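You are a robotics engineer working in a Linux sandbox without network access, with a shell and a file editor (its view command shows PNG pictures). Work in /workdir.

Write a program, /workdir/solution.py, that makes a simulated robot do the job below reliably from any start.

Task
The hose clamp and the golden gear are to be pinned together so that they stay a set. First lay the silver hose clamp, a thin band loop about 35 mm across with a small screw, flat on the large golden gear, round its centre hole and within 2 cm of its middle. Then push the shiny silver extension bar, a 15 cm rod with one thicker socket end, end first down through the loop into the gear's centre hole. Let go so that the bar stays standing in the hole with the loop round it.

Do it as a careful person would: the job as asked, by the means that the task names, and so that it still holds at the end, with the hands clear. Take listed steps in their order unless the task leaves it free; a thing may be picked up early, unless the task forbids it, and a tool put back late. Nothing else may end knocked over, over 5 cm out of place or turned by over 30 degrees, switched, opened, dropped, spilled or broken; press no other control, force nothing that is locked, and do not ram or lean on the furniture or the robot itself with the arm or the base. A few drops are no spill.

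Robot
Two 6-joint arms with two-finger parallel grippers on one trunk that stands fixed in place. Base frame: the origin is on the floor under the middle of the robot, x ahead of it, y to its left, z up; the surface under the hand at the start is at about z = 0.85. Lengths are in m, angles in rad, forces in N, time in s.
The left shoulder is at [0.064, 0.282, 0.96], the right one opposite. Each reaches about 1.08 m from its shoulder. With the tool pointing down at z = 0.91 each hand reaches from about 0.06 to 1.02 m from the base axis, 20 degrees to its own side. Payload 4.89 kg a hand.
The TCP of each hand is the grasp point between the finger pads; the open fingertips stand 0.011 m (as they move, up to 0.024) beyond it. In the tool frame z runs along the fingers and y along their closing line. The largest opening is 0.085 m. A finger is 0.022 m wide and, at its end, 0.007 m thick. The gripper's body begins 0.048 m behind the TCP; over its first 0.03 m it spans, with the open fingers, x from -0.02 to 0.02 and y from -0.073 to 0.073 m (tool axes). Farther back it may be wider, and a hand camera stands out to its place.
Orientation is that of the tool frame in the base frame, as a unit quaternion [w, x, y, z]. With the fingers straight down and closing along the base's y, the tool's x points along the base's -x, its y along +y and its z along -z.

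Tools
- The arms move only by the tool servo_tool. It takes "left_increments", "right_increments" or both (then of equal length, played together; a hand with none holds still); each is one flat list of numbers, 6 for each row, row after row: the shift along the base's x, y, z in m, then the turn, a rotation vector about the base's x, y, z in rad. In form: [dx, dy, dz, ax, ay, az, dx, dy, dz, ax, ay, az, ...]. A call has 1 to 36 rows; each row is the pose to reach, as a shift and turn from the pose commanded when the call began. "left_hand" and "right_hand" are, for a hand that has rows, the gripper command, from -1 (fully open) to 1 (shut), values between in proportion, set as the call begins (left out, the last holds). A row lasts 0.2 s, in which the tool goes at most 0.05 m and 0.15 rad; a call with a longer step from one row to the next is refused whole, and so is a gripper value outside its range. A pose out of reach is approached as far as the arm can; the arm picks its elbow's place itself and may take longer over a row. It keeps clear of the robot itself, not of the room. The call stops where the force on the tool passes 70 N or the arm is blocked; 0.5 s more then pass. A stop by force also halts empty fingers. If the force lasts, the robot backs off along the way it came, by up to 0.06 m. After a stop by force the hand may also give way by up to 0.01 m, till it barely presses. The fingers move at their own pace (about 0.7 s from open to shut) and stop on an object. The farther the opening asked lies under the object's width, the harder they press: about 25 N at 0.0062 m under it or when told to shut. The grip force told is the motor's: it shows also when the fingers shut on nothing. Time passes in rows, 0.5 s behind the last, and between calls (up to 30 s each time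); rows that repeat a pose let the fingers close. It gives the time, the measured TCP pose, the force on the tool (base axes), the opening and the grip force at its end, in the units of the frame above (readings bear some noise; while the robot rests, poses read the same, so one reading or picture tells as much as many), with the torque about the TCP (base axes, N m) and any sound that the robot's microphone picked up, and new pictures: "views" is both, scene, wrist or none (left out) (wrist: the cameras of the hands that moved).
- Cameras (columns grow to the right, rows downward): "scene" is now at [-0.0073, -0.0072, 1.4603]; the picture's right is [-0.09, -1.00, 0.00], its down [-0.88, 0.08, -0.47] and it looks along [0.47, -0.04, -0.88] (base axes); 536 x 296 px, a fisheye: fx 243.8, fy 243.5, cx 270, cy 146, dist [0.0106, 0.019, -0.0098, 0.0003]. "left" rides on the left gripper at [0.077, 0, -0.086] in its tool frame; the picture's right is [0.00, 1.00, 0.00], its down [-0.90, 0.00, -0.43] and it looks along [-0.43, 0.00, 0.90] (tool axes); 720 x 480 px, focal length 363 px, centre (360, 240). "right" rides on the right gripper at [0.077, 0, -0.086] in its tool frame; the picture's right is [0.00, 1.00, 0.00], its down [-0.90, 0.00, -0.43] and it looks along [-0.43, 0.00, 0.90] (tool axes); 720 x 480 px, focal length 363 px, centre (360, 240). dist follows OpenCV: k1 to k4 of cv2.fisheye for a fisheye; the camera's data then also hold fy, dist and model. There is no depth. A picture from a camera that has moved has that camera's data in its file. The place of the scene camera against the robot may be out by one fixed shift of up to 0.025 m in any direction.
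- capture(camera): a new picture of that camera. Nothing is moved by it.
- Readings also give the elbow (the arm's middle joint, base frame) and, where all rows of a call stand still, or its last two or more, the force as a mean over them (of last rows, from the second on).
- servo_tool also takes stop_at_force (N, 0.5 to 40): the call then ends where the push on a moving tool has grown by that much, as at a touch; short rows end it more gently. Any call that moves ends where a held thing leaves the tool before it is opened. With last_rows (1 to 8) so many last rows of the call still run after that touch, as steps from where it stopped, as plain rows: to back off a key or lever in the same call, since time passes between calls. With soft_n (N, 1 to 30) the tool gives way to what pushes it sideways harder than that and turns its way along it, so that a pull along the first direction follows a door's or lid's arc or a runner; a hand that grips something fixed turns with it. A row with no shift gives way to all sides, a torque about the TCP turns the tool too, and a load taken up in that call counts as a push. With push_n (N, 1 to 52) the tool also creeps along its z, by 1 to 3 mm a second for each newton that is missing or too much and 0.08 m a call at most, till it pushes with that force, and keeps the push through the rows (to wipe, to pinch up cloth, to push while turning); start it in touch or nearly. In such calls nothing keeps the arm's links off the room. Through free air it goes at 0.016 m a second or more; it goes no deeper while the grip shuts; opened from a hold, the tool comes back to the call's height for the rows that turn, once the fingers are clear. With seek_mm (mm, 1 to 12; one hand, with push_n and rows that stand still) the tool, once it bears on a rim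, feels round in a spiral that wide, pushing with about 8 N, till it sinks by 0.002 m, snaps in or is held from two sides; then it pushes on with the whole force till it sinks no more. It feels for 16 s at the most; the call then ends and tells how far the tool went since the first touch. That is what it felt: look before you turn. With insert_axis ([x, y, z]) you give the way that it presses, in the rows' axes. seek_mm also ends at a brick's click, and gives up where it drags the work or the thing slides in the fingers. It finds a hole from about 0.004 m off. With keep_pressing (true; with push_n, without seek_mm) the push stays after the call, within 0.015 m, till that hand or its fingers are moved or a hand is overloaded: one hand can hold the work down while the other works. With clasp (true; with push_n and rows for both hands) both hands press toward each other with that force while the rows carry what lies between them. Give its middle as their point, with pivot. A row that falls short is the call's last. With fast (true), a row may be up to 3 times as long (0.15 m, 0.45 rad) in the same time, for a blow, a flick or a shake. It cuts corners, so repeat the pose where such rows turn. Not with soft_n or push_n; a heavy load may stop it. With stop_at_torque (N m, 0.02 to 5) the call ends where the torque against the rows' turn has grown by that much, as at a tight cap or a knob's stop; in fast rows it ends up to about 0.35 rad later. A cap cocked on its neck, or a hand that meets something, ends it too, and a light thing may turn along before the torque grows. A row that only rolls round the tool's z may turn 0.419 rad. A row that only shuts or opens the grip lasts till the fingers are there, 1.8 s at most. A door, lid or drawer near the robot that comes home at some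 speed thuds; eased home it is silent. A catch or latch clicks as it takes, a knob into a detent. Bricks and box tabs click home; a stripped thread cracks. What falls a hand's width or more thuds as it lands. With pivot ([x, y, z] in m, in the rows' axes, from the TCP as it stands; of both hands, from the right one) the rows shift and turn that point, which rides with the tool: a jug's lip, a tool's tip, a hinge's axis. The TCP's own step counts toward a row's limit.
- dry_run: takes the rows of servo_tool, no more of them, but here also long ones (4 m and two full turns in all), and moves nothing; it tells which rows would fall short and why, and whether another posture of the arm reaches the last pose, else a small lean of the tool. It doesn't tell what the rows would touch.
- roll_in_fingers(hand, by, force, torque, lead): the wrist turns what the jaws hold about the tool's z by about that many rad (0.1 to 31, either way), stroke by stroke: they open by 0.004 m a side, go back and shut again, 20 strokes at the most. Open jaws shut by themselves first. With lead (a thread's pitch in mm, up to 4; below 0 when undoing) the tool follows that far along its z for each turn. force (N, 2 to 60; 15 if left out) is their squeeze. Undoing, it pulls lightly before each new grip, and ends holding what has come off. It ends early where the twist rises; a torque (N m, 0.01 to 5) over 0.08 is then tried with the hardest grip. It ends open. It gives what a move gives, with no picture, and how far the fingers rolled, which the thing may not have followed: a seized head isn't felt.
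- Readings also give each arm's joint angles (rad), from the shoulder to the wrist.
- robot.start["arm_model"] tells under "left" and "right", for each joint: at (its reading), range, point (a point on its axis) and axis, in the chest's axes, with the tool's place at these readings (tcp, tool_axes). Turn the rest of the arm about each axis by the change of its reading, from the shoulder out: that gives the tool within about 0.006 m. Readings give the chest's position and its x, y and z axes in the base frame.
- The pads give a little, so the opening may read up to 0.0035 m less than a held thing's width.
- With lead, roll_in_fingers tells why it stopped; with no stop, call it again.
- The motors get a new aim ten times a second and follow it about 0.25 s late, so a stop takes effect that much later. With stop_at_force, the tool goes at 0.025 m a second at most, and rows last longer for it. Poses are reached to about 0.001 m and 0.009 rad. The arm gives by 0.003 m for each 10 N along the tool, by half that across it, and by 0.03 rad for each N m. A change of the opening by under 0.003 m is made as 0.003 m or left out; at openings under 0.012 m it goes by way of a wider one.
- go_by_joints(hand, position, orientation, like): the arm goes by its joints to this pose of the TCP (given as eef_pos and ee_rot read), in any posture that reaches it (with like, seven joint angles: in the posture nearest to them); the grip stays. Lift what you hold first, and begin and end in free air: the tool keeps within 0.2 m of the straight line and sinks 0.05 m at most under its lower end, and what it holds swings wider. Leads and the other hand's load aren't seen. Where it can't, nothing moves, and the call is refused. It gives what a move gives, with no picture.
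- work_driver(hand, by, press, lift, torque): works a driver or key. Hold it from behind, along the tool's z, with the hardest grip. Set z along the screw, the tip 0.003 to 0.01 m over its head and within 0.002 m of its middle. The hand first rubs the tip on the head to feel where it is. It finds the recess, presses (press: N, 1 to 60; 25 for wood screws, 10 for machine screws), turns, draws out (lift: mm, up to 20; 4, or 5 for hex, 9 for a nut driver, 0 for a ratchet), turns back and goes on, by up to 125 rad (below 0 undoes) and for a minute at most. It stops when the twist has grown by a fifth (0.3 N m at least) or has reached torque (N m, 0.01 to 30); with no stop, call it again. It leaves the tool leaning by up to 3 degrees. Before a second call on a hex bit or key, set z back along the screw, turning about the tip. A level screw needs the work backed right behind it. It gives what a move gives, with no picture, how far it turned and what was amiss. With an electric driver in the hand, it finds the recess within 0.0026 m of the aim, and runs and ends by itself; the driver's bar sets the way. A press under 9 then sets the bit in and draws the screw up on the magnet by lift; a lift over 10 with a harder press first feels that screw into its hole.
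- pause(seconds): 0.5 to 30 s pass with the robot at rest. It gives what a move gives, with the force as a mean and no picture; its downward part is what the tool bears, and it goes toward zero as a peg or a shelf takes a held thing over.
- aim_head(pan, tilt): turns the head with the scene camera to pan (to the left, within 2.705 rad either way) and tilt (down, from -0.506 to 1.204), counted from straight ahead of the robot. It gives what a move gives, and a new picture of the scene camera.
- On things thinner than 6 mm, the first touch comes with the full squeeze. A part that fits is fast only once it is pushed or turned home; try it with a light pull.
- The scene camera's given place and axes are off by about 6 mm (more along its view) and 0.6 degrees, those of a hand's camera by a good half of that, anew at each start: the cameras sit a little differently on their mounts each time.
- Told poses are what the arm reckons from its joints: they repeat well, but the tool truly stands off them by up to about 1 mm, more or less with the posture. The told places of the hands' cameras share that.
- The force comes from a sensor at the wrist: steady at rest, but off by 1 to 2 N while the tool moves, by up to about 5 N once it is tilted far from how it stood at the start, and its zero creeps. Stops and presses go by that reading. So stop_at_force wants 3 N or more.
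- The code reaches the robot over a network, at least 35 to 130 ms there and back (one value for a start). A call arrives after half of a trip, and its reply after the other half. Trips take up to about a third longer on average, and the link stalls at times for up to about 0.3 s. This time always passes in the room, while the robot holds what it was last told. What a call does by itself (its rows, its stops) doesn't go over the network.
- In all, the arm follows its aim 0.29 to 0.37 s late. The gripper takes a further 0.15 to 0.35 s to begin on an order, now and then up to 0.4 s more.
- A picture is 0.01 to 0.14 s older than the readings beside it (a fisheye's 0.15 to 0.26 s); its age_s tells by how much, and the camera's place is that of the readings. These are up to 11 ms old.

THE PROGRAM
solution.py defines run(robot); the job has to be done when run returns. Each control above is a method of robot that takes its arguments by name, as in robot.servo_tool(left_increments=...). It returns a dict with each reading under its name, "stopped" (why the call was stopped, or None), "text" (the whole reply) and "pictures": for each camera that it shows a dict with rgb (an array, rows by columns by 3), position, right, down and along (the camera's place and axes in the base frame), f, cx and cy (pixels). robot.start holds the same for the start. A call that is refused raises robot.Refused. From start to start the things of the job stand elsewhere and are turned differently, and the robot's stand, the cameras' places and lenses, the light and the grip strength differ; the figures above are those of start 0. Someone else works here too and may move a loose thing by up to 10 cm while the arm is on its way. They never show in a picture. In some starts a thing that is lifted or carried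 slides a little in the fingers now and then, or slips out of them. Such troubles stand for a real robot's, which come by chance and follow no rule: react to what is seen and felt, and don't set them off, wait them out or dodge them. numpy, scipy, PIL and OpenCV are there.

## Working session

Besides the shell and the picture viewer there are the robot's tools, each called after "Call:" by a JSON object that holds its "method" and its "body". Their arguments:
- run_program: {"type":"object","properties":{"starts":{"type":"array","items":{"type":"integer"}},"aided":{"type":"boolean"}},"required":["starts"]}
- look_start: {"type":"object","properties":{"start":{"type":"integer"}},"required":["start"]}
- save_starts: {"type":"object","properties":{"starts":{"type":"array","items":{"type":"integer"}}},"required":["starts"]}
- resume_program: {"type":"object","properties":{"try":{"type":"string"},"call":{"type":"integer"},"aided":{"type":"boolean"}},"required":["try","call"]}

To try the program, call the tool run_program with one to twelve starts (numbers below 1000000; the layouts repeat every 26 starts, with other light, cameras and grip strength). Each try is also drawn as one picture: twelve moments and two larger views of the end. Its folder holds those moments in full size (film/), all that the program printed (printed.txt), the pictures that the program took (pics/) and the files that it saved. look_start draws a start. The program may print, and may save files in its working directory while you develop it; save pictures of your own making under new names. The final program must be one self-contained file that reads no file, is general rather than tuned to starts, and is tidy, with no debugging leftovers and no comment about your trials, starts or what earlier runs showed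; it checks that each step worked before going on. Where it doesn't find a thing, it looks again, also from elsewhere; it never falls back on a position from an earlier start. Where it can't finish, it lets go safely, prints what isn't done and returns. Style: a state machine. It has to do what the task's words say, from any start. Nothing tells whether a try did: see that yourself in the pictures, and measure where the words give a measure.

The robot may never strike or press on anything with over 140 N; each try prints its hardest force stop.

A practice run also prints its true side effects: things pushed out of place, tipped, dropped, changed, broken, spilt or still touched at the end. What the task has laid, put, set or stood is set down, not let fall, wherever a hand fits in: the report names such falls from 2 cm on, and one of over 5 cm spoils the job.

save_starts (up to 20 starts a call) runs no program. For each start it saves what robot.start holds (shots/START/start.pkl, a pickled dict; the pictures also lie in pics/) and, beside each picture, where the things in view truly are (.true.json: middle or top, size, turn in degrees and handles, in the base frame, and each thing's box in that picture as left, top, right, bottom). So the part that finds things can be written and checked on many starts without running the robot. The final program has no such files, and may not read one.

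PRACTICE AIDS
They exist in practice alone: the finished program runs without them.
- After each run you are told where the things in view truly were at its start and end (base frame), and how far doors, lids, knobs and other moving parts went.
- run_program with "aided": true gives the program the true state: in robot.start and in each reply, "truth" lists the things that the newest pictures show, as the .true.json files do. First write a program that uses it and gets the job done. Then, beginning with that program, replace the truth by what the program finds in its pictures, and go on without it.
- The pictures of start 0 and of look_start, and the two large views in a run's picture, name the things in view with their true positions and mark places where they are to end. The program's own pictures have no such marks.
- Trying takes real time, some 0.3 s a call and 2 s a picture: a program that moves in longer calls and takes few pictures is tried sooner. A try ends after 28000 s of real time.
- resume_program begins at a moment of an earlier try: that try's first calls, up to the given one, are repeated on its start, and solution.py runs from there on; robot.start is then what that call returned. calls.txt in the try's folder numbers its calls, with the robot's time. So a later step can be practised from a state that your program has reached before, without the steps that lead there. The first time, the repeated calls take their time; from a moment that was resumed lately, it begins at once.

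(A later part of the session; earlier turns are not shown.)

```bash
cd /workdir; cat src/g_job.py
```

```text
# ---------------------------------------------------------------- the job

BarPlan = namedtuple("BarPlan", "arm touching lifted level upright")
VANTAGES = grid((0.56, 0.72), (0.0, 0.34, -0.34), [BENCH])
SearchRound = namedtuple("SearchRound", "distance yaw strictness")
SEARCH_ROUNDS = (SearchRound(0.34, 0.0, 1.0), SearchRound(0.28, 0.5, 0.6), SearchRound(0.36, -0.5, 0.2))
# Where the free hand may watch the bar from: its tilt, its distance, and its swing away from the holding hand.
WATCH_POSTS = grid((0.9, 0.65, 0.4), (0.25, 0.28), (1.57, 1.8, 1.3, 2.05, 1.1))
CLAMP_OPENING, CLAMP_WIDTHS = 0.052, (0.030, 0.044)
BAR_OPENING, BAR_WIDTHS = 0.033, (0.008, 0.0135)
HOVER_HEIGHT = HUB_TOP + 0.02
MOST_VISITS = 16


class Hopeless(Exception):
    """The job cannot be finished."""


def upright_pose(bar_in_hand, tip_place, yaw):
    """The pose in which the held bar hangs upright with its socket end at this place."""
    tip, axis = bar_in_hand
    return pose_with(tip, tip_place, yaw, np.arctan2(-axis[0], -axis[2]))


class Job:
    """The state machine. Each state is a method that returns the next one, or None at the end."""

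    def __init__(self, robot):
        self.robot = robot
        self.arms = [Arm(robot, side) for side in ("left", "right")]
        views = [View(robot.start["pictures"][arm.side]) for arm in self.arms]
        self.last_seen = {spot: best_apart([found for view in views for found in spot(view)], 1)[0].place
                          for spot in (spot_gear, spot_clamp, spot_bar)}
        self.gear = self.gear_turn = self.clamp = self.bar = None
        self.holder = self.carried = self.plan = self.bar_in_hand = None
        self.clamp_laid = False
        self.visits, self.setbacks = Counter(), Counter()

    def run(self):
        state = self.find_gear
        try:
            while state:
                name = state.__name__
                self.visits[name] += 1
                if self.visits[name] > MOST_VISITS:
                    raise Hopeless("too many attempts failed")
                try:
                    state = state()
                except (Trouble, self.robot.Refused) as trouble:
                    print(f"{name}: {trouble}")
                    self.setbacks[name] += 1
                    state = self.recover
        except Hopeless as reason:
            self.give_up(reason)

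    def give_up(self, reason):
        for _ in self.arms:
            with suppress(Trouble, self.robot.Refused):
                self.recover()
        undone = "the bar is not in the gear" if self.clamp_laid else "neither the clamp nor the bar is in its place"
        print(f"Not done: {undone} ({reason}).")

    # ---- helpers: sharing the bench

    def other(self, arm):
        return next(other for other in self.arms if other is not arm)

    def alone(self, arm):
        """Parks the other arm, so that this one has the bench to itself."""
        self.other(arm).park()
        return arm

    def by_nearness(self, *places):
        return sorted(self.arms, key=lambda arm: max(apart(arm.base, place) for place in places))

    def nearest_arm(self, *places):
        return self.alone(self.by_nearness(*places)[0])

    def room_for_fingers(self, place, yaw, opening):
        """How far the open fingertips, set down at this place, stay from the gear's rim."""
        offsets = np.abs(heading(yaw + np.array([0, np.pi / 2])) @ (self.gear - place))
        return np.linalg.norm(np.maximum(offsets - (0.013, opening / 2 + 0.012), 0)) - GEAR_RADIUS

    # ---- helpers: looking

    def look_at(self, place, distance, swing=0.0, tilt=-0.1):
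        arm = self.nearest_arm(place)
        return arm.look(place, distance, arm.azimuth(place) + swing, tilt)

    def past_gear(self, view):
        """Keeps the gear from counting as clutter beside the thing sought."""
        if self.gear is not None:
            rim = (GEAR_RADIUS + 0.007) * circle(16)[0]
            view.overlook(np.concatenate([at_height(self.gear, height) + rim for height in (BENCH, HUB_TOP)]))
        return view

    def search(self, name, spot, least, confirm):
        """Looks over the bench from one vantage point after another till a close look confirms a find."""
        hint = self.last_seen[spot]
        first = np.array([np.clip(hint[0], 0.54, 0.72), np.clip(hint[1], -0.45, 0.45), BENCH])
        for distance, yaw, strictness in SEARCH_ROUNDS:
            for vantage in [first] + sorted(VANTAGES, key=lambda vantage: apart(vantage, hint)):
                view = self.past_gear(self.nearest_arm(vantage).look(vantage, distance, yaw, -0.2))
                for candidate in spot(view):
                    found = confirm(candidate) if candidate.score > least * strictness else None
                    if found:
                        self.last_seen[spot] = found.place
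                        return found
        raise Hopeless(f"the {name} was not found")

    def free_spot(self, arm):
        """A place on bare bench near the gear that this arm and the one nearest the gear both reach."""
        arms = (arm, self.by_nearness(self.gear)[0])
        vantage = np.array([0.62, (self.gear[1] + arm.base[1]) / 4, BENCH])
        view = self.alone(arm).look(vantage, 0.36, 0.0, -0.2)
        patch = np.concatenate([radius * circle(48)[0] for radius in np.linspace(0.01, 0.09, 9)])

        def cost(spot):
            points = (spot + patch)[None]
            taken = np.mean(np.where(view.shows(points), view.at(view.not_bench, points), 1) > 0.6)
            stretch = sum(max(apart(spot, each.base) - 0.72, 0) for each in arms)
            return taken + stretch + 0.3 * apart(spot, self.gear)

        return min((spot for spot in cells_in_sight(view, 0.02, BENCH) if apart(spot, self.gear) > 0.15), key=cost)

    def anchor(self, view):
        """Shifts a view so that the gear lies just where it is known to be. It must still be there."""
        found = refit_gear(view, self.gear, self.gear_turn)
        if found.score < 0.135 or apart(found.place, self.gear) > 0.008:
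            raise Trouble("the gear is not seen where it was")
        across = view.sight_axes(self.gear)[:2]
        view.position += across @ (self.gear - found.place) @ across
        return view

    def verify_pinned(self, views):
        views = [self.anchor(view) for view in views]
        score, _, _ = fit_bar_in_air([(view, 0.035, BAR_LENGTH) for view in views], at_height(self.gear, BENCH), UP,
                                     heading(np.pi / 2), (0.001, 0.001, 0, 0.15, 0.15), pivot=0)
        if score < 0.22:
            raise Trouble("the bar is not seen standing in the gear")
        if max(fit_clamp_on_gear(view, self.gear, 0.009).score for view in views) < 0.4:
            raise Trouble("the clamp is not seen round the bar")

    # ---- helpers: the bar's geometry

    def on_bar(self, distance):
        """The place on the bench under the lying bar, so far from its socket end."""
        return at_height(self.bar.place, BENCH) + (distance - BAR_LENGTH / 2) * heading(self.bar.angle)

    def rests_on_gear(self, bar):
        points = bar.place + span(BAR_LENGTH / 2, 0.005)[:, None] * heading(bar.angle)
        return min(apart(point, self.gear) for point in points) < GEAR_RADIUS + 0.002

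    def bar_seen_from(self, place, axes):
        """The lying bar's socket end and direction, in the frame of a tool at this place."""
        tip, axis = lying_bar(self.bar.place, self.bar.angle)
        return (tip - place) @ axes * [1, 0, 1], unit(axis @ axes * [1, 0, 1])

    def search_bar(self):
        def confirm(candidate):
            arm = self.nearest_arm(candidate.place)
            across = nearest_angle(candidate.angle + np.pi / 2, arm.azimuth(candidate.place), np.pi)
            view = self.past_gear(arm.look(candidate.place, 0.2, across))
            if self.rests_on_gear(candidate):
                candidate = spot_bar(view)[0]
                if self.rests_on_gear(candidate):
                    return candidate if candidate.score > 0.15 else None
            both_ways = [fit_lying_bar(view, candidate._replace(angle=candidate.angle + flip)) for flip in (0, np.pi)]
            found = max(both_ways, key=lambda bar: socket_evidence(view, bar))
            return found if found.score > 0.3 and socket_evidence(view, found) > 0.8 else None

        return self.search("bar", spot_bar, 0.2, confirm)

    def plan_bar(self):
        """A grasp with the hand leaning toward the bar's thin end, from which the arm can carry the bar
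        low to a place beside the gear, turn it upright there, and stand it in the hole."""
        place = self.on_bar(GRIP_DISTANCE)
        if self.rests_on_gear(self.bar) or self.room_for_fingers(place, self.bar.angle, BAR_OPENING) < 0.012:
            return None
        between_arms = np.mean([arm.azimuth(self.gear) for arm in self.arms])
        near_side = np.copysign(0.13, place[1] - self.gear[1])
        for arm, tilt in itertools.product(self.by_nearness(place), (-0.61, -0.5)):
            mid_wrist = arm.azimuth(place) + 0.24 * arm.outward
            wanted = nearest_angle(self.bar.angle, mid_wrist)
            yaw = np.clip(wanted, mid_wrist - WRIST_ROLL, mid_wrist + WRIST_ROLL)
            touching = touching_pose(place, yaw, tilt, BAR_OPENING)
            lifted = shifted(touching, 0.045 * UP)
            pick = (shifted(touching, 0.07 * UP), touching, lifted)
            if abs(yaw - wanted) > 0.14 or not self.alone(arm).reaches(*pick):
                continue
            held = self.bar_seen_from(touching.place, attitude(yaw, tilt))
            for swing, side in itertools.product((0.8, 1.05, 0.55, 1.3), (near_side, -near_side)):
                facing = between_arms - swing * arm.outward
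                beside = np.array([np.clip(self.gear[0], 0.58, 0.66), self.gear[1] + side, HOVER_HEIGHT])
                upright, inside = (upright_pose(held, tip, facing) for tip in (beside, at_height(self.gear, BENCH)))
                level = Pose(at_height(upright.place, lifted.place[2]), facing, tilt)
                if arm.reaches(*pick, level, upright, shifted(inside, 0.05 * UP), inside, withdrawn(inside)):
                    return BarPlan(arm, touching, lifted, level, upright)
        return None

    # ---- states: getting back on track

    def recover(self):
        for arm in sorted(self.arms, key=lambda arm: bool(arm.way_back)):
            if arm.way_back:
                arm.put_back()
            arm.park()
        if self.carried:
            self.last_seen[self.carried] = self.holder.parted_at.place
        if self.carried is spot_bar:
            return self.survey
        return self.find_gear if self.gear is None else self.inspect_gear

    def survey(self):
        """Sees what became of the bar once it left the hand: it may stand, or lie across the gear."""
        if self.holder.parted_at.tilt > 0.3:
            around = at_height(self.last_seen[spot_bar], TEETH_TOP)
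            views = [self.look_at(around, 0.34, swing, 0.5) for swing in (-0.7, 0.7)]
            with suppress(Trouble):
                self.verify_pinned(views)
                return self.finish
            self.bar = spot_standing_bar(views, around)
            if self.bar.score > 0.2:
                return self.catch_bar
        self.bar = self.search_bar()
        return self.move_bar if self.rests_on_gear(self.bar) else self.inspect_gear

    def catch_bar(self):
        """Takes the standing bar from the side, just as it was held before."""
        arm, plan = self.alone(self.plan.arm), self.plan
        on_gear = 0.008 < apart(self.bar.place, self.gear) < GEAR_RADIUS
        foot = at_height(self.bar.place, HUB_TOP if on_gear else BENCH)
        grasping = upright_pose(self.bar_in_hand, foot, plan.upright.yaw)
        for pose in (shifted(withdrawn(grasping), 0.1 * UP), withdrawn(grasping), grasping):
            arm.move(pose, CLAMP_OPENING)
        arm.shut(BAR_WIDTHS)
        arm.way_back = [plan.touching, plan.lifted, plan.level, plan.upright]
        arm.carry(upright_pose(self.bar_in_hand, at_height(foot, HOVER_HEIGHT), plan.upright.yaw))
        return self.bring_bar

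    def move_bar(self):
        """Lays the bar, taken from above, where and how a leaning hand can grasp it."""
        distances = sorted(np.arange(0.04, 0.135, 0.005), key=lambda distance: abs(distance - GRIP_DISTANCE))
        place = max(map(self.on_bar, distances),
                    key=lambda place: min(self.room_for_fingers(place, self.bar.angle, BAR_OPENING), 0.008))
        arm = self.by_nearness(place)[0]
        goal = self.free_spot(arm)
        yaw = nearest_angle(self.bar.angle, arm.azimuth(place), np.pi)
        touching = touching_pose(place, yaw, 0.0, BAR_OPENING)
        arm.approach(shifted(touching, 0.08 * UP), BAR_OPENING)
        arm.take(touching, BAR_OPENING, BAR_WIDTHS, clearance=0.04)
        self.holder, self.carried = arm, spot_bar
        middle_in_hand = (at_height(self.bar.place, BENCH) - arm.aim.place) @ arm.aim_axes
        resting = pose_with(middle_in_hand, goal, nearest_angle(np.pi / 2, arm.azimuth(goal), np.pi), 0.0)
        arm.carry(shifted(arm.aim, 0.05 * UP), shifted(resting, 0.05 * UP))
        arm.set_down(resting)
        return self.recover

    # ---- states: the gear

    def find_gear(self):
        def confirm(candidate):
            found = fit_gear(self.look_at(candidate.place, 0.2))
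            return found if found.score > 0.25 else None

        self.gear = at_height(self.search("gear", spot_gear, 0.4, confirm).place, TEETH_TOP)
        return self.inspect_gear

    def calibrate(self):
        for arm in self.by_nearness(self.gear):
            if arm.camera_error is None:
                self.alone(arm).calibrate(self.gear)
        return self.inspect_gear

    def inspect_gear(self):
        """Measures the gear, sees where the clamp is on it, and so decides what is left to do."""
        self.carried = None
        view = self.look_at(self.gear, 0.18)
        gear = fit_gear(view)
        if gear.score < 0.25:
            return self.find_gear
        moved = apart(gear.place, self.gear) > 0.015
        self.gear = self.last_seen[spot_gear] = at_height(gear.place, TEETH_TOP)
        self.gear_turn = gear.angle
        if any(arm.camera_error is None for arm in self.arms):
            return self.calibrate
        if moved:
            return self.inspect_gear
        self.clamp = fit_clamp_on_gear(self.anchor(view), self.gear)
        on_gear = self.clamp.score > 0.5
        self.clamp_laid = on_gear and apart(self.clamp.place, self.gear) < 0.003
        if self.clamp_laid:
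            return self.find_bar
        return self.take_clamp if on_gear else self.find_clamp

    # ---- states: the clamp

    def find_clamp(self):
        def confirm(candidate):
            if apart(candidate.place, self.gear) < GEAR_RADIUS:
                return None
            found = fit_clamp_on_bench(self.look_at(candidate.place, 0.18), candidate.place)
            return found if found.score > 0.35 else None

        self.clamp = self.search("clamp", spot_clamp, 0.11, confirm)
        return self.take_clamp

    def clamp_poses(self, arm, goal):
        """Where the fingertips touch on either side of the band, and the poses that carry it low to the goal."""
        place = self.clamp.place
        angle = max(self.clamp.angle + np.array(sorted(span(1.5, 0.25), key=abs)),
                    key=lambda angle: place[2] > BENCH or min(self.room_for_fingers(place, angle, CLAMP_OPENING), 0.003))
        yaw = nearest_angle(angle, arm.azimuth(place), np.pi)
        way = [Pose(at_height(stop, HUB_TOP + 0.036), yaw, 0.0) for stop in (place, goal)]
        return touching_pose(place, yaw, 0.0, CLAMP_OPENING), way

    def take_clamp(self):
        """Carries the clamp over the hole or, where no arm reaches both, to a place on the way."""
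        goal = at_height(self.gear, HUB_TOP)
        arm = self.nearest_arm(self.clamp.place, goal)
        if not arm.reaches(*self.clamp_poses(arm, goal)[1]):
            arm = self.by_nearness(self.clamp.place)[0]
            goal = self.free_spot(arm)
        touching, _ = self.clamp_poses(arm, goal)
        arm.approach(shifted(touching, 0.09 * UP), CLAMP_OPENING)
        arm.move(shifted(touching, 0.05 * UP))
        if self.clamp.place[2] == BENCH:
            found = fit_clamp_on_bench(arm.view(), self.clamp.place)
        else:
            found = fit_clamp_on_gear(arm.view(), self.gear)
        if found.score < 0.3 or apart(found.place, self.clamp.place) > 0.006:
            raise Trouble("the clamp is not seen where it was")
        self.clamp = self.clamp._replace(place=found.place)
        touching, way = self.clamp_poses(arm, goal)
        arm.take(touching, CLAMP_OPENING, CLAMP_WIDTHS)
        self.holder, self.carried = arm, spot_clamp
        resting = shifted(arm.aim, goal - self.clamp.place)
        arm.carry(*way)
        if goal[2] == HUB_TOP:
            return self.lay_clamp
        arm.set_down(resting)
        return self.recover

    def lay_clamp(self):
        arm = self.holder
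        if not arm.lower(HUB_TOP + fingertip(arm.opening) - 0.007):
            raise Trouble("the clamp did not meet the gear")
        self.anchor(arm.view())
        arm.let_go()
        arm.move(withdrawn(arm.aim))
        return self.inspect_gear

    # ---- states: the bar

    def find_bar(self):
        self.bar = self.search_bar()
        self.plan = self.plan_bar()
        return self.take_bar if self.plan else self.move_bar

    def take_bar(self):
        arm, touching = self.alone(self.plan.arm), self.plan.touching
        arm.move(shifted(touching, 0.07 * UP), BAR_OPENING)
        found = fit_lying_bar(arm.view(), self.bar, 0.1)
        if found.score < 0.3 or apart(found.place, self.bar.place) > 0.008:
            raise Trouble("the bar is not seen where it was")
        arm.take(touching, BAR_OPENING, BAR_WIDTHS)
        self.holder, self.carried = arm, spot_bar
        tip, axis = self.bar_seen_from(arm.place, arm.axes)
        arm.carry(self.plan.lifted)
        score, found, _ = fit_bar_in_air([(arm.view(), 0, 0.04)], arm.place + arm.axes @ tip, arm.axes @ axis,
                                         arm.axes[:, 1], (0, 0.002, 0.04, 0, 0))
        found = (found - arm.place) @ arm.axes
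        if score < 0.15 or np.linalg.norm(found - tip) > 0.014:
            raise Trouble("the bar is not held where it should be")
        self.bar_in_hand = found, axis
        return self.turn_bar

    def turn_bar(self):
        self.holder.carry(self.plan.level, self.plan.upright)
        return self.bring_bar

    def bring_bar(self):
        """Holds the upright bar over the gear, and brings the other hand's camera to the side."""
        arm, watcher, facing = self.holder, self.other(self.holder), self.plan.upright.yaw
        arm.carry(upright_pose(self.bar_in_hand, at_height(self.gear, HOVER_HEIGHT + 0.006), facing))
        for tilt, distance, swing in np.roll(WATCH_POSTS, -self.setbacks["align_bar"], axis=0):
            pose = watcher.viewpoint(self.gear, distance, facing + swing * arm.outward, tilt, down=-0.3)
            if watcher.reaches(shifted(pose, 0.06 * UP), pose):
                watcher.move(shifted(pose, 0.06 * UP))
                watcher.move(pose)
                return self.align_bar
        raise Trouble("the other hand cannot get a view of the bar")

    def align_bar(self):
        """Brings the socket over the hole, measuring both in the same pictures. After two misses
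        it tries a little to one side after another."""
        arm, misses = self.holder, self.setbacks["hole"]
        goal = at_height(self.gear, HOVER_HEIGHT) + (0.0016 if misses > 1 else 0) * heading(2.4 * misses)
        for _ in range(5):
            front, side = self.anchor(arm.view()), self.anchor(self.other(arm).view())
            clamp = fit_clamp_on_gear(side, self.gear)
            if clamp.score < 0.4 or apart(clamp.place, self.gear) > 0.006:
                raise Trouble("the clamp is not seen round the hole")
            tip, axis = self.bar_in_hand
            score, tip, axis = fit_bar_in_air([(front, 0, 0.04), (side, 0, 0.04), (side, 0.09, BAR_LENGTH)],
                                              arm.place + arm.axes @ tip, arm.axes @ axis, arm.axes[:, 1],
                                              (0.007, 0.002, 0.016, 0.21, 0.005))
            if score < 0.25:
                raise Trouble("the bar is not seen in the hand")
            self.bar_in_hand = (tip - arm.place) @ arm.axes, axis @ arm.axes
            aligned = upright_pose(self.bar_in_hand, goal, self.plan.upright.yaw)
            if not 0.5 < aligned.tilt < 1.25:
                raise Trouble("the bar has turned too far in the fingers")
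            close = np.linalg.norm((tip - goal) * [1, 1, 0.4]) < 0.0015 and abs(aligned.tilt - arm.aim.tilt) < 0.03
            arm.move(aligned)
            if close:
                return self.insert_bar
        raise Trouble("the bar does not stay over the hole")

    def insert_bar(self):
        """Pushes the bar down gently. It is in when it stops at the depth of the hole's bottom."""
        arm, above = self.holder, self.holder.aim
        bottom = above.place[2] - (HOVER_HEIGHT - BENCH)
        if not arm.lower(bottom - 0.01, force=5.0) or arm.place[2] > bottom + 0.008:
            self.setbacks["hole"] += 1
            arm.move(shifted(above, 0.004 * UP))
            return self.align_bar
        self.anchor(self.other(arm).view())
        arm.let_go()
        arm.move(withdrawn(arm.aim))
        return self.check_bar

    def check_bar(self):
        self.verify_pinned([arm.view() for arm in self.arms])
        return self.finish

    def finish(self):
        for arm in self.arms:
            arm.park()
        print("Done: the bar stands in the gear's hole with the clamp round it.")


def run(robot):
    Job(robot).run()
```

```bash
cd /workdir; cat src/a_head.py src/b_view.py src/c_gear.py
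```

```text
"""Pins the hose clamp to the golden gear with the extension bar.

The clamp is laid round the gear's centre hole. The bar is then taken with a leaning hand, turned
upright and lowered, socket end first, into the hole while both hand cameras watch it.
"""
import itertools
from collections import Counter, namedtuple
from contextlib import suppress
from functools import cached_property

import cv2
import numpy as np
from scipy.spatial.transform import Rotation

UP = np.array([0.0, 0.0, 1.0])
BENCH = 0.85
WORK_AREA = np.array([(0.36, 0.92), (-0.64, 0.64)])

HUB_TOP = BENCH + 0.021
TEETH_TOP = BENCH + 0.019
GEAR_RADIUS = 0.047
CLAMP_HEIGHT = 0.0082
CLAMP_RADIUS = 0.0172
BAR_LENGTH = 0.150
SOCKET_RADIUS = 0.0089
SHAFT_RADIUS = 0.0056
GRIP_DISTANCE = 0.065


# ---------------------------------------------------------------- geometry

def unit(vector):
    return vector / np.linalg.norm(vector, axis=-1, keepdims=True)


def turn(rotation_vector):
    return Rotation.from_rotvec(rotation_vector).as_matrix()


def turn_between(start, end):
    return Rotation.from_matrix(end @ start.T).as_rotvec()


def heading(angle):
    return np.stack([np.cos(angle), np.sin(angle), np.zeros_like(angle)], axis=-1)


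def bearing(vector):
    return float(np.arctan2(vector[1], vector[0]))


def nearest_angle(angle, reference, period=2 * np.pi):
    return angle - period * round((angle - reference) / period)


def at_height(point, height):
    return np.array([point[0], point[1], height])


def apart(first, second):
    """The level distance between two points."""
    return float(np.hypot(*(first[:2] - second[:2])))


def grid(*axes):
    return np.stack(np.meshgrid(*axes, indexing="ij"), axis=-1).reshape(-1, len(axes)).astype(float)


def span(half, step):
    count = int(round(half / step))
    return np.arange(-count, count + 1) * step


def circle(count):
    """Outward and tangent directions at even steps round a level circle."""
    angles = np.arange(count) * 2 * np.pi / count
    return heading(angles), heading(angles + np.pi / 2)


def rate_all(score, rows):
    return np.concatenate([score(part) for part in np.array_split(rows, len(rows) // 2000 + 1)])


def climb(score, guesses, steps, starts=4, halvings=4):
    """Maximises score, which rates rows of parameters, from the best few of the guesses."""
    steps = np.array(steps, dtype=float)
    rated = rate_all(score, guesses)
    stencil = grid(*[(0, -1, 1) if step else (0,) for step in steps])
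    results = []
    for _ in range(starts):
        best = guesses[np.argmax(rated)]
        rated[(np.abs(guesses - best) <= 2.5 * steps + 1e-9).all(axis=1)] = -np.inf
        for level in range(halvings + 1):
            for _ in range(8):
                trials = best + stencil * steps / 2 ** level
                values = score(trials)
                winner = np.argmax(values)
                best, value = trials[winner], values[winner]
                if winner == 0:
                    break
        results.append((float(value), best))
    return max(results, key=lambda result: result[0])



# ---------------------------------------------------------------- pictures

Sighting = namedtuple("Sighting", "score place angle")


def blur(image, sigma):
    return cv2.GaussianBlur(image, (0, 0), sigma)


class View:
    """A hand camera's picture, with the camera's place and maps of the edges in it."""

    ZOOM = 2

    def __init__(self, picture):
        self.rgb = np.asarray(picture["rgb"], dtype=np.float32)
        self.position = np.array(picture["position"], dtype=float)
        self.axes = np.array([picture["right"], picture["down"], picture["along"]], dtype=float)
        self.focal = picture["f"]
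        self.centre = np.array([picture["cx"], picture["cy"]], dtype=float)

    def project(self, points):
        local = (points - self.position) @ self.axes.T
        return self.centre + self.focal * local[..., :2] / np.maximum(local[..., 2:], 1e-3)

    def shows(self, points):
        pixels = self.project(points)
        return ((pixels > 2) & (pixels < np.array(self.rgb.shape[1::-1]) - 2)).all(axis=-1)

    def sample(self, image, pixels):
        places = (pixels * (image.shape[0] / self.rgb.shape[0]) - 0.5).astype(np.float32)
        return cv2.remap(image, places, None, cv2.INTER_LINEAR)

    def at(self, image, points):
        return self.sample(image, self.project(points))

    def sight_axes(self, point):
        """Rows: the directions across the line of sight to the point, and the one along it."""
        along = unit(point - self.position)
        across = unit(np.cross(self.axes[1], along))
        return np.array([across, np.cross(along, across), along])

    @cached_property
    def white(self):
        """The colour of the bench top, which is the brightest wide surface in sight."""
        pixels = self.rgb[::4, ::4].reshape(-1, 3)
        brightness = pixels.sum(axis=1)
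        return np.median(pixels[brightness >= np.percentile(brightness, 75)], axis=0)

    @cached_property
    def levels(self):
        big = cv2.resize(self.rgb / self.white, None, fx=self.ZOOM, fy=self.ZOOM, interpolation=cv2.INTER_CUBIC)
        return np.log(np.maximum(big, 0) + 0.08)

    @cached_property
    def grey(self):
        return blur(self.levels.mean(axis=2), 1.2)

    @cached_property
    def gold(self):
        return blur(self.levels[..., 0] - self.levels[..., 2], 1.6)

    @cached_property
    def flanks(self):
        """How much each place looks like the left and like the right side of an upright thing:
        a step along the row, with a quiet background beyond it."""
        smooth = cv2.GaussianBlur(self.levels[..., 2], (0, 0), sigmaX=0.8, sigmaY=4.0)
        maps = []
        for outward in (-1, 1):
            inside, *outside = (np.roll(smooth, -outward * shift, axis=1) for shift in (-2, 2, 5, 8, 11, 14))
            step = outside[0] - inside
            maps.append(np.sqrt(np.maximum(step, -0.5 * step) + 0.01) - 0.7 * np.sqrt(np.ptp(outside, axis=0) + 0.01))
        return maps

    @cached_property
    def edges(self):
        """Edge strength, scaled to the strongest edge nearby, as a vector at twice the edge's angle."""
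        field, energy = 0, 0
        for channel in (self.grey, 0.7 * self.gold):
            gx, gy = (cv2.Sobel(channel, cv2.CV_32F, *order, scale=self.ZOOM / 8) for order in ((1, 0), (0, 1)))
            field = field + np.dstack([gx * gx - gy * gy, 2 * gx * gy])
            energy = energy + gx * gx + gy * gy
        strongest = cv2.dilate(energy, cv2.getStructuringElement(cv2.MORPH_ELLIPSE, (9, 9)))
        return field / (blur(strongest, 2.0) + 0.025 ** 2)[..., None]

    @cached_property
    def soft_edges(self):
        return blur(self.edges, 2.0)

    @cached_property
    def detail(self):
        """Near 1 on metal, which is full of sharp glints; near 0 on the bench and in soft shadows."""
        energy = blur((self.grey - blur(self.grey, 2.0)) ** 2, 1.5)
        grain = np.sqrt(np.median(energy[::4, ::4][self.grey[::4, ::4] > -0.5]))
        return energy / (energy + (0.008 + 2 * grain) ** 2)

    @cached_property
    def not_bench(self):
        return np.maximum(self.detail, np.clip((-self.grey - 0.6) / 0.4, 0, 1))

    def overlook(self, points):
        """Takes what lies within the outline of these points for bare bench."""
        cv2.fillConvexPoly(self.not_bench, cv2.convexHull((self.project(points) * self.ZOOM).astype(np.int32)), 0)

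    def along_lines(self, field, points, tangents):
        """How well a field agrees with each of these short pieces of line."""
        pixels = self.project(points)
        step = self.project(points + 2e-4 * tangents) - pixels
        dx, dy = step[..., 0], step[..., 1]
        found = self.sample(field, pixels)
        return (found[..., 0] * (dy * dy - dx * dx) - found[..., 1] * 2 * dx * dy) / (dx * dx + dy * dy + 1e-12)


def cells_in_sight(view, step, height):
    """Points of a level grid over the work area that the view shows."""
    cells = grid(*(np.arange(*limits, step) for limits in WORK_AREA), [height])
    return cells[view.shows(cells)]


def best_apart(sightings, count, spacing=0.02):
    """The best sightings, leaving out those that lie by a better one."""
    chosen = []
    for sighting in sorted(sightings, key=lambda sighting: -sighting.score):
        if len(chosen) < count and all(apart(sighting.place, other.place) > spacing for other in chosen):
            chosen.append(sighting)
    return chosen


def peaks(scores, places, angle=0.0):
    return best_apart([Sighting(float(scores[k]), places[k], angle) for k in np.argsort(-scores)[:300]], 3)


# ---------------------------------------------------------------- the gear

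TOOTH_RADII = (0.0436, 0.0454)
SLOT_RADII = (0.0267, 0.0326)


def gear_pattern():
    """Points and tangents along the flanks of the 48 teeth and round the 8 slots of the gear's top."""
    points, tangents = [], []
    for out, side in zip(*circle(48)):
        for sign, (radius, half_width) in itertools.product((-1, 1), zip(TOOTH_RADII, (0.00175, 0.0011))):
            points.append(radius * out + sign * half_width * side)
            tangents.append(unit(out - sign * 0.37 * side))
    for slot in np.arange(8) * np.pi / 4:
        for radius, offset in itertools.product(SLOT_RADII, span(0.14, 0.07)):
            points.append(radius * heading(slot + offset))
            tangents.append(heading(slot + offset + np.pi / 2))
        for radius, offset in itertools.product((0.0291, 0.0303), (-0.256, 0.256)):
            points.append(radius * heading(slot + offset))
            tangents.append(heading(slot + offset))
    return np.array(points), np.array(tangents)


def gear_rings():
    """The part of the pattern that looks alike however the gear is turned."""
    out, side = circle(40)
    points = [TOOTH_RADII[0] * out, TOOTH_RADII[1] * out, SLOT_RADII[0] * out[::2], SLOT_RADII[1] * out[1::2]]
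    return np.concatenate(points), np.concatenate([out, out, side[::2], side[1::2]])


GEAR_POINTS, GEAR_TANGENTS = gear_pattern()
RING_POINTS, RING_TANGENTS = gear_rings()


def spun(vectors, angles):
    cos, sin = np.cos(angles)[:, None], np.sin(angles)[:, None]
    x, y = vectors[:, 0], vectors[:, 1]
    return np.stack([cos * x - sin * y, sin * x + cos * y, 0 * cos * x], axis=-1)


def spot_gear(view):
    """Places where a golden disc of the gear's size shows."""
    out, _ = circle(24)
    face = np.concatenate([0.022 * out, 0.037 * out])
    gold = np.clip(view.gold / 0.4, 0, 1)

    def rate(cells):
        return view.at(gold, cells[:, None] + face).mean(axis=1) - view.at(gold, cells[:, None] + 0.053 * out).mean(axis=1)

    cells = cells_in_sight(view, 0.003, TEETH_TOP)
    return peaks(rate_all(rate, cells), cells)


def match_gear(view, guess, guesses):
    """The best match of the gear's pattern. Rows of guesses: shifts in the sight's axes, and the gear's turn."""
    axes = view.sight_axes(guess)

    def rate(rows):
        points = (guess + rows[:, :3] @ axes)[:, None] + spun(GEAR_POINTS, rows[:, 3])
        return view.along_lines(view.edges, points, spun(GEAR_TANGENTS, rows[:, 3])).mean(axis=1)

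    value, best = climb(rate, guesses, (0.0004, 0.0004, 0.0015, 0.008), 6, 3)
    return Sighting(value / max(view.shows(guess + GEAR_POINTS).mean(), 0.5), guess + best[:3] @ axes, best[3])


def fit_gear(view):
    """The middle and the turn of the gear's toothed face, wherever it is in the picture."""
    guess = spot_gear(view)[0].place
    axes = view.sight_axes(guess)

    def rate(rows):
        points = (guess + rows @ axes)[:, None] + RING_POINTS
        return view.along_lines(view.soft_edges, points, RING_TANGENTS).mean(axis=1)

    shifts, near = span(0.01, 0.001), span(0.0014, 0.0007)
    _, rough = climb(rate, grid(shifts, shifts, span(0.009, 0.003)), (0.0005, 0.0005, 0.002), 2, 1)
    return match_gear(view, guess + rough @ axes, grid(near, near, span(0.004, 0.004), np.arange(36) * np.pi / 144))


def refit_gear(view, place, angle):
    """The same for a gear whose place and turn are known closely. It may be partly hidden or seen aslant."""
    shifts = span(0.005, 0.0005)
    return match_gear(view, place, grid(shifts, shifts, span(0.003, 0.003), angle + span(0.015, 0.015)))
```

```bash
cd /workdir; cat src/d_clamp.py src/e_bar.py src/f_arm.py
```

```text
# ---------------------------------------------------------------- the clamp

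def spot_clamp(view):
    """Places where a loop of the clamp's size shows, with bare bench inside and round it."""
    out, side = circle(24)
    bare = np.concatenate([0.006 * out[::4], 0.031 * out[::2]])

    def rate(cells):
        band = view.along_lines(view.soft_edges, cells[:, None] + CLAMP_RADIUS * out, side)
        sectors = np.sort(band.reshape(len(cells), 8, 3).mean(axis=2), axis=1)
        return sectors[:, 1:6].mean(axis=1) - 0.4 * view.at(view.not_bench, cells[:, None] + bare).mean(axis=1)

    cells = cells_in_sight(view, 0.002, BENCH + CLAMP_HEIGHT / 2)
    return peaks(rate_all(rate, cells), cells)


def screw_bearing(view, image, centre):
    """The direction from the loop's middle in which a patch like the screw stands out in the image."""
    out, side = circle(72)
    offsets = grid((0.0205, 0.022, 0.0235), span(0.006, 0.002))
    found = view.at(image, centre + offsets[:, :1] * out[:, None] + offsets[:, 1:] * side[:, None]).mean(axis=1)
    return bearing(out[np.argmax(found)]), float(found.max() - np.median(found))


def fit_clamp_on_bench(view, guess):
    """The middle of the loop, near the guess, and the direction of its screw."""
    out, _ = circle(48)
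    middle = at_height(guess, BENCH + CLAMP_HEIGHT * 0.6)

    def rate(rows):
        centres = (middle + rows)[:, None]
        inside, band, outside = (view.at(view.detail, centres + (CLAMP_RADIUS + shift) * out) for shift in (-0.0045, 0, 0.0045))
        return (band - (inside + outside) / 2).mean(axis=1)

    value, best = climb(rate, grid(span(0.008, 0.001), span(0.008, 0.001), [0]), (0.0005, 0.0005, 0), 2, 2)
    angle, contrast = screw_bearing(view, view.detail, middle + best)
    return Sighting(min(value, contrast), at_height(middle + best, BENCH), angle)


def fit_clamp_on_gear(view, gear, reach=0.04):
    """Like the fit on the bench; against the gold the loop's rim and screw show as bright and grey."""
    out, _ = circle(48)
    silver = blur(view.levels[..., 2], 1.0)
    rim = at_height(gear, HUB_TOP + CLAMP_HEIGHT)

    def rate(rows):
        centres = (rim + rows)[:, None]
        inside, band, outside = (view.at(silver, centres + (CLAMP_RADIUS + shift) * out) for shift in (-0.0015, 0, 0.0015))
        return np.clip((band - np.maximum(inside, outside)) / 0.2, -0.3, 1).mean(axis=1)

    value, best = climb(rate, grid(span(reach, 0.0006), span(reach, 0.0006), [0]), (0.0003, 0.0003, 0), 4, 2)
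    angle, _ = screw_bearing(view, np.clip(silver - view.gold, -2.5, -0.8), rim + best)
    return Sighting(value, at_height(rim + best, HUB_TOP), angle)


# ---------------------------------------------------------------- the bar

def spot_bar(view):
    """Places and headings of streaks as long and as wide as the bar."""
    cells = cells_in_sight(view, 0.02, BENCH + SHAFT_RADIUS)
    middle = (cells.min(axis=0) + cells.max(axis=0)) / 2
    half = np.linalg.norm(cells - middle, axis=1).max()
    along, across = span(half, 0.005), span(half, 0.0015)
    sightings = []
    for angle in np.arange(60) * np.pi / 60:
        points = middle + along[:, None, None] * heading(angle) + across[:, None] * heading(angle + np.pi / 2)
        lines = cv2.blur(view.along_lines(view.soft_edges, points, heading(angle)), (3, 3))
        streak = np.minimum(np.roll(lines, 4, axis=1), np.roll(lines, -4, axis=1))
        thirds = cv2.blur(streak, (1, 9))
        body = np.minimum.reduce([np.roll(thirds, shift, axis=0) for shift in (-10, 0, 10)]) + cv2.blur(streak, (1, 29))
        beyond = cv2.blur(np.maximum(streak, 0), (1, 5))
        clutter = cv2.blur(view.at(view.not_bench, points), (3, 15))
        beside = np.roll(clutter, 13, axis=1) + np.roll(clutter, -13, axis=1)
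        scores = (body - np.roll(beyond, 18, axis=0) - np.roll(beyond, -18, axis=0)
                  - 0.3 * np.minimum(np.roll(beside, 7, axis=0), np.roll(beside, -7, axis=0)))
        inside = ((points[..., :2] > WORK_AREA[:, 0]) & (points[..., :2] < WORK_AREA[:, 1])).all(axis=-1)
        sightings += peaks(scores[inside], points[inside], angle)
    return best_apart(sightings, 3, 0.04)


def bar_marks():
    """Points of the bar's outline and of the ridges across it. Rows: the distance from the socket
    end, the offsets to the side and toward the viewer, and the tangent in the same three directions."""
    profile = [(distance, SOCKET_RADIUS, 0) for distance in np.linspace(0.002, 0.020, 10)]
    profile += [(0.0235, 0.0081, -0.4), (0.0255, 0.0073, -0.4), (0.0275, 0.0064, -0.4)]
    profile += [(distance, SHAFT_RADIUS, 0) for distance in np.linspace(0.032, 0.136, 27)]
    profile += [(distance, 0.0048, 0) for distance in (0.141, 0.144, 0.147)]
    flanks = [[distance, sign * radius, 0, 1, sign * slope, 0] for distance, radius, slope in profile for sign in (-1, 1)]
    ridges = [[distance, radius * np.sin(angle), radius * np.cos(angle), 0, np.cos(angle), -np.sin(angle)]
              for distance, radius in ((0, 0.0085), (0.0297, SHAFT_RADIUS), (0.138, 0.0052), (BAR_LENGTH, 0.0045))
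              for angle in span(0.9, 0.3)]
    return np.array(flanks), np.array(ridges)


BAR_FLANKS, BAR_RIDGES = bar_marks()


def bar_frames(view, tips, axes):
    sides = unit(np.cross(axes, tips - view.position))
    return np.stack([axes, sides, np.cross(axes, sides)], axis=1)


def bar_silhouette(view, tips, axes, length):
    """How well the fine detail in the picture fills these bars, up to a length, and ends at their outline."""
    ends = np.array([[end, side, 0] for end in (0, BAR_LENGTH) for side in span(0.004, 0.001)])
    outline = np.concatenate([BAR_FLANKS[:, :3], ends])
    outward = np.concatenate([np.sign(BAR_FLANKS[:, :3]) * [0, 1, 0], np.sign(ends - BAR_LENGTH / 2) * [1, 0, 0]])
    outline, outward = outline[outline[:, 0] <= length], outward[outline[:, 0] <= length]
    frames = bar_frames(view, tips, axes)
    inside, outside = (view.at(view.detail, tips[:, None] + (outline + shift * outward) @ frames) for shift in (-0.0005, 0.003))
    return (inside - outside).mean(axis=1)


def bar_ridges(view, tips, axes, low, high):
    """How well the picture shows the ends and ridges on a stretch of these bars."""
    ridges, frames = BAR_RIDGES[(BAR_RIDGES[:, 0] >= low) & (BAR_RIDGES[:, 0] <= high)], bar_frames(view, tips, axes)
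    return view.along_lines(view.soft_edges, tips[:, None] + ridges[:, :3] @ frames, ridges[:, 3:] @ frames).mean(axis=1)


def lying_bar(places, angles):
    """Socket ends and directions of bars lying on the bench with these middles and headings."""
    return places * [1, 1, 0] + (BENCH + SOCKET_RADIUS) * UP - BAR_LENGTH / 2 * heading(angles), heading(angles) - 0.025 * UP


def fit_lying_bar(view, guess, length=BAR_LENGTH):
    """The bar's middle and its heading from the socket end, near the guess and the same way round."""
    frame = heading(guess.angle + np.array([0, np.pi / 2]))

    def rate(rows):
        bars = lying_bar(guess.place + rows[:, :2] @ frame, guess.angle + rows[:, 2])
        return bar_silhouette(view, *bars, length) + 0.6 * bar_ridges(view, *bars, 0, length)

    guesses = grid(span(0.015, 0.0015), span(0.009, 0.001), span(0.1, 0.02))
    value, best = climb(rate, guesses, (0.001, 0.0005, 0.01), 4, 2)
    return Sighting(value, guess.place + best[:2] @ frame, guess.angle + best[2])


def socket_evidence(view, bar):
    """Positive where the socket's neck breaks the streaks along the bar at the end taken for the
    socket; negative where the bar lies the other way round."""
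    distances = span(BAR_LENGTH / 2, 0.0005)
    patch = (at_height(bar.place, BENCH + 0.012) + distances[:, None, None] * heading(bar.angle)
             + span(0.005, 0.0005)[:, None] * heading(bar.angle + np.pi / 2))
    change = (np.gradient(blur(view.at(view.grey, patch), 1.5), axis=0) ** 2).mean(axis=1) + 1e-8
    neck = np.abs(distances + BAR_LENGTH / 2 - 0.028) < 0.007
    return float(np.log(change[neck].mean() / change[neck[::-1]].mean()))


def bar_outline(view, tips, axes, low, high):
    """How well the picture shows a stretch of these bars, which run along its columns."""
    flanks, frames = BAR_FLANKS[(BAR_FLANKS[:, 0] >= low) & (BAR_FLANKS[:, 0] <= high)], bar_frames(view, tips, axes)
    rightward = np.sign(flanks[:, 1] * (frames[0, 1] @ view.axes[0]))
    sides = [view.at(image, tips[:, None] + flanks[rightward == sign, :3] @ frames).mean(axis=1)
             for image, sign in zip(view.flanks, (-1, 1))]
    return sum(sides) + 0.3 * bar_ridges(view, tips, axes, low, high)


def fit_bar_in_air(stretches, tip, axis, sideways, ranges, pivot=GRIP_DISTANCE):
    """The score, the socket end and the direction of a bar that is held or stands, near the guess.

    Each stretch is a view and the distances from the socket end between which it shows the bar. The
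    ranges bound the shifts forward, sideways and along the bar, and the leans forward and sideways.
    """
    frame = np.array([np.cross(sideways, axis), sideways, axis])

    def pose(rows):
        axes = unit(axis + rows[:, 3:] @ frame[:2])
        return tip + rows[:, :3] @ frame + pivot * (axis - axes), axes

    def rate(rows):
        return np.mean([bar_outline(view, *pose(rows), low, high) for view, low, high in stretches], axis=0)

    coarse = np.array([0.001, 0.001, 0.002, 0.015, 0.015])
    value, best = climb(rate, grid(*map(span, ranges, coarse)), coarse / 2 * np.sign(ranges), 6, 2)
    tips, axes = pose(best[None])
    return value, tips[0], axes[0]


def spot_standing_bar(views, around):
    """The place, within a hand's span of this one, where the views agree best on an upright shaft."""
    def rate(rows):
        axes = np.broadcast_to(UP, rows.shape)
        return np.min([bar_outline(view, rows, axes, 0.04, BAR_LENGTH) for view in views], axis=0)

    cells = grid(around[0] + span(0.1, 0.001), around[1] + span(0.1, 0.001), [BENCH])
    return Sighting(*climb(rate, cells, (0.001, 0.001, 0), 6, 2), 0.0)


# ---------------------------------------------------------------- the arms

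Pose = namedtuple("Pose", "place yaw tilt")
FULL_OPENING = 0.0853
WRIST_ROLL = 2.92
# Distance, swing round the gear, tilt, and how far right of and below the picture's middle the gear shows.
CALIBRATION_VIEWS = ((0.20, 0.0, -0.1, 0.0, -0.2), (0.15, 1.3, -0.1, 0.0, -0.1), (0.26, 0.3, 0.1, 0.45, -0.3),
                     (0.16, -1.3, 0.0, -0.3, -0.25), (0.20, 0.0, 0.5, 0.0, -0.05))


class Trouble(Exception):
    """A step did not go as it should."""


def attitude(yaw, tilt):
    """The tool's axes with the fingers leaning by tilt from straight down toward the heading yaw."""
    return turn(yaw * UP) @ turn([0, -tilt, 0]) @ np.diag([-1.0, 1.0, -1.0])


def shifted(pose, shift):
    return pose._replace(place=pose.place + shift)


def withdrawn(pose):
    return shifted(pose, -0.07 * attitude(pose.yaw, pose.tilt)[:, 2])


def pose_with(point_in_tool, place, yaw, tilt):
    """The pose that brings a point which rides with the tool to a place."""
    return Pose(place - attitude(yaw, tilt) @ point_in_tool, yaw, tilt)


def between(start, end, step, turn_step):
    turning = np.hypot(end.yaw - start.yaw, end.tilt - start.tilt)
    count = max(1, int(np.ceil(max(np.linalg.norm(end.place - start.place) / step, turning / turn_step))))
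    return [Pose(*(old + (new - old) * (k + 1) / count for old, new in zip(start, end))) for k in range(count)]


def fingertip(opening):
    """How far the fingertips stand beyond the grasp point."""
    return np.interp(opening, (0.021, 0.0345, 0.05, 0.0645), (0.0243, 0.0234, 0.021, 0.0177))


def touching_pose(place, yaw, tilt, opening):
    """The pose in which the lowest edge of the fingertips, so far open, meets a surface at this place."""
    return pose_with(np.array([0.011 * np.sign(tilt), 0, fingertip(opening)]), place, yaw, tilt)


class Arm:
    """One arm with its gripper and camera. It keeps track of the pose last commanded, its aim."""

    def __init__(self, robot, side):
        self.robot, self.side = robot, side
        self.outward = 1 if side == "left" else -1
        self.base = np.array(robot.start["arm_model"][side]["point"][0])
        self.parked = Pose(np.array([0.42, 0.5 * self.outward, BENCH + 0.27]), 0.0, 0.0)
        self.way_back, self.parted_at = [], None
        self.read(robot.start)
        self.aim_here(0.0)
        view = View(robot.start["pictures"][side])
        self.camera = (view.position - self.place) @ self.axes
        self.camera_axes = view.axes @ self.axes
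        self.camera_error = None

    def read(self, reply):
        self.place = np.array(reply[f"{self.side}_eef_pos"])
        self.axes = Rotation.from_quat(np.roll(reply[f"{self.side}_ee_rot"], -1)).as_matrix()
        self.opening = reply[f"{self.side}_opening"]

    def aim_here(self, about_yaw):
        yaw = nearest_angle(bearing(self.axes[:, 1]) - np.pi / 2, about_yaw)
        self.aim = Pose(self.place, yaw, np.arctan2(self.axes[:, 2] @ heading(yaw), -self.axes[2, 2]))
        self.aim_axes = self.axes

    def azimuth(self, place):
        return bearing(place - self.base)

    def rows(self, poses):
        steps = [np.append(pose.place - self.aim.place, turn_between(self.aim_axes, attitude(pose.yaw, pose.tilt)))
                 for pose in poses]
        return {f"{self.side}_increments": np.ravel(steps).tolist()}

    def reaches(self, *goals):
        poses = [pose for start, end in zip((self.aim,) + goals, goals) for pose in between(start, end, 0.15, 0.45)]
        return len(poses) <= 36 and "fall short" not in self.robot.dry_run(**self.rows(poses))["text"]

    def play(self, poses, opening=None, **options):
        """One call of the servo. Tells whether it ran to its end."""
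        if opening is not None:
            options[f"{self.side}_hand"] = 1 - 2 * opening / FULL_OPENING
        reply = self.robot.servo_tool(**self.rows(poses), **options)
        self.read(reply)
        self.aim = min(poses, key=lambda pose: np.linalg.norm(pose.place - self.place)) if reply["stopped"] else poses[-1]
        if reply["stopped"]:
            self.aim = self.aim._replace(place=at_height(self.aim.place, self.place[2]))
        self.aim_axes = attitude(self.aim.yaw, self.aim.tilt)
        astray = (np.linalg.norm(self.aim.place - self.place) > 0.002
                  or np.linalg.norm(turn_between(self.aim_axes, self.axes)) > 0.03)
        if astray:
            self.aim_here(self.aim.yaw)
        if self.way_back and self.opening < 0.004:
            self.way_back, self.parted_at = [], self.aim
            raise Trouble("the load slipped out of the fingers")
        return not (astray or reply["stopped"])

    def approach(self, goal, opening=None):
        """Goes in a straight line as far toward the goal as the arm can. Tells whether it got there."""
        poses = between(self.aim, goal, 0.025 if self.way_back else 0.04, 0.11) + [goal]
        return all(self.play(poses[first:first + 24], opening) for first in range(0, len(poses), 24))

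    def move(self, goal, opening=None):
        if not self.approach(goal, opening) and np.linalg.norm(goal.place - self.place) > 0.004:
            raise Trouble(f"the {self.side} arm did not get where it should")

    def lower(self, height, force=3.0):
        """Goes down slowly till it touches something, to this height at the most. Tells whether it touched."""
        poses = between(self.aim, self.aim._replace(place=at_height(self.aim.place, height)), 0.002, 0.1)
        return not all(self.play(poses[first:first + 36], stop_at_force=force) for first in range(0, len(poses), 36))

    def grip(self, opening):
        self.play([self.aim] * 5, opening)

    def shut(self, widths):
        opening = self.opening
        self.grip(0)
        if not widths[0] < self.opening < widths[1]:
            self.grip(opening)
            raise Trouble("the fingers did not shut on the right width")

    def take(self, touching, opening, widths, clearance=0.022):
        """Feels for the surface with the fingertips and shuts them just above it."""
        self.move(shifted(touching, clearance * UP), opening)
        if not self.lower(touching.place[2] - 0.008) or self.place[2] > touching.place[2] + 0.004:
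            raise Trouble("the fingertips did not meet the surface where it should be")
        self.move(shifted(self.aim, max(fingertip(np.mean(widths)) - fingertip(opening), 0.002) * UP))
        self.shut(widths)
        self.way_back = [self.aim]

    def carry(self, *goals):
        """Moves the load, and remembers the way so that it can be put back."""
        for goal in goals:
            self.move(goal)
            self.way_back.append(goal)

    def let_go(self):
        self.way_back, self.parted_at = [], self.aim
        self.grip(min(max(self.opening + 0.016, 0.04), FULL_OPENING))

    def set_down(self, resting):
        self.move(shifted(resting, 0.03 * UP))
        self.lower(resting.place[2] - 0.004)
        self.let_go()

    def put_back(self):
        resting, *way = self.way_back
        self.approach(shifted(self.aim, max(way[-1].place[2] - self.place[2], 0) * UP) if way else self.aim)
        while len(self.way_back) > 1:
            self.approach(self.way_back.pop())
        self.set_down(resting)

    def park(self):
        if self.aim is not self.parked:
            if self.place[2] < BENCH + 0.1 or self.aim.tilt > 0.3:
                self.approach(withdrawn(self.aim))
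            self.approach(self.parked, FULL_OPENING)

    def viewpoint(self, point, distance, yaw, tilt, right=0.0, down=-0.2):
        """The pose that shows a point at this distance, so far right of and below the picture's middle."""
        return pose_with(self.camera + distance * unit(np.array([right, down, 1.0])) @ self.camera_axes, point, yaw, tilt)

    def view(self):
        """A new picture, with the camera's place put right once its error is known."""
        view = View(self.robot.capture(camera=self.side)["pictures"][self.side])
        if self.camera_error is not None:
            view.position += self.axes @ self.camera_error[:3]
            view.axes = view.axes @ turn(self.axes @ self.camera_error[3:]).T
        return view

    def look(self, point, distance, yaw, tilt=-0.1, **offsets):
        """Comes down on a viewpoint from above, and takes a picture."""
        goal = self.viewpoint(point, distance, yaw, tilt, **offsets)
        if apart(goal.place, self.place) > 0.15 and goal.place[2] < BENCH + 0.15:
            self.approach(shifted(goal, 0.06 * UP), FULL_OPENING)
        self.approach(goal, FULL_OPENING)
        return self.view()

    def calibrate(self, gear):
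        """Finds the camera's shift and turn on its mount from views of the gear, which must agree."""
        self.camera_error = None
        spreads = np.array([0.004] * 3 + [0.006] * 3 + [1.0] * 2)
        terms, gaps = [np.diag(1 / spreads)], [np.zeros(8)]
        for distance, swing, tilt, right, down in CALIBRATION_VIEWS:
            view = self.look(gear, distance, self.azimuth(gear) + swing, tilt, right=right, down=down)
            found = fit_gear(view)
            if found.score > 0.22:
                weights = view.sight_axes(found.place) / np.array([[0.0004], [0.0004], [0.002]])
                by_turn = np.cross(self.axes.T, found.place - view.position).T
                terms.append(weights @ np.hstack([self.axes, by_turn, -np.eye(3)[:, :2]]))
                gaps.append(weights @ (gear - found.place))
        terms, gaps = np.vstack(terms), np.concatenate(gaps)
        solution = np.linalg.lstsq(terms, gaps, rcond=None)[0]
        if len(gaps) < 8 + 3 * 4 or np.abs(terms @ solution - gaps).max() > 4:
            raise Trouble(f"the {self.side} camera's views of the gear disagree")
        self.camera_error = solution[:6]
```

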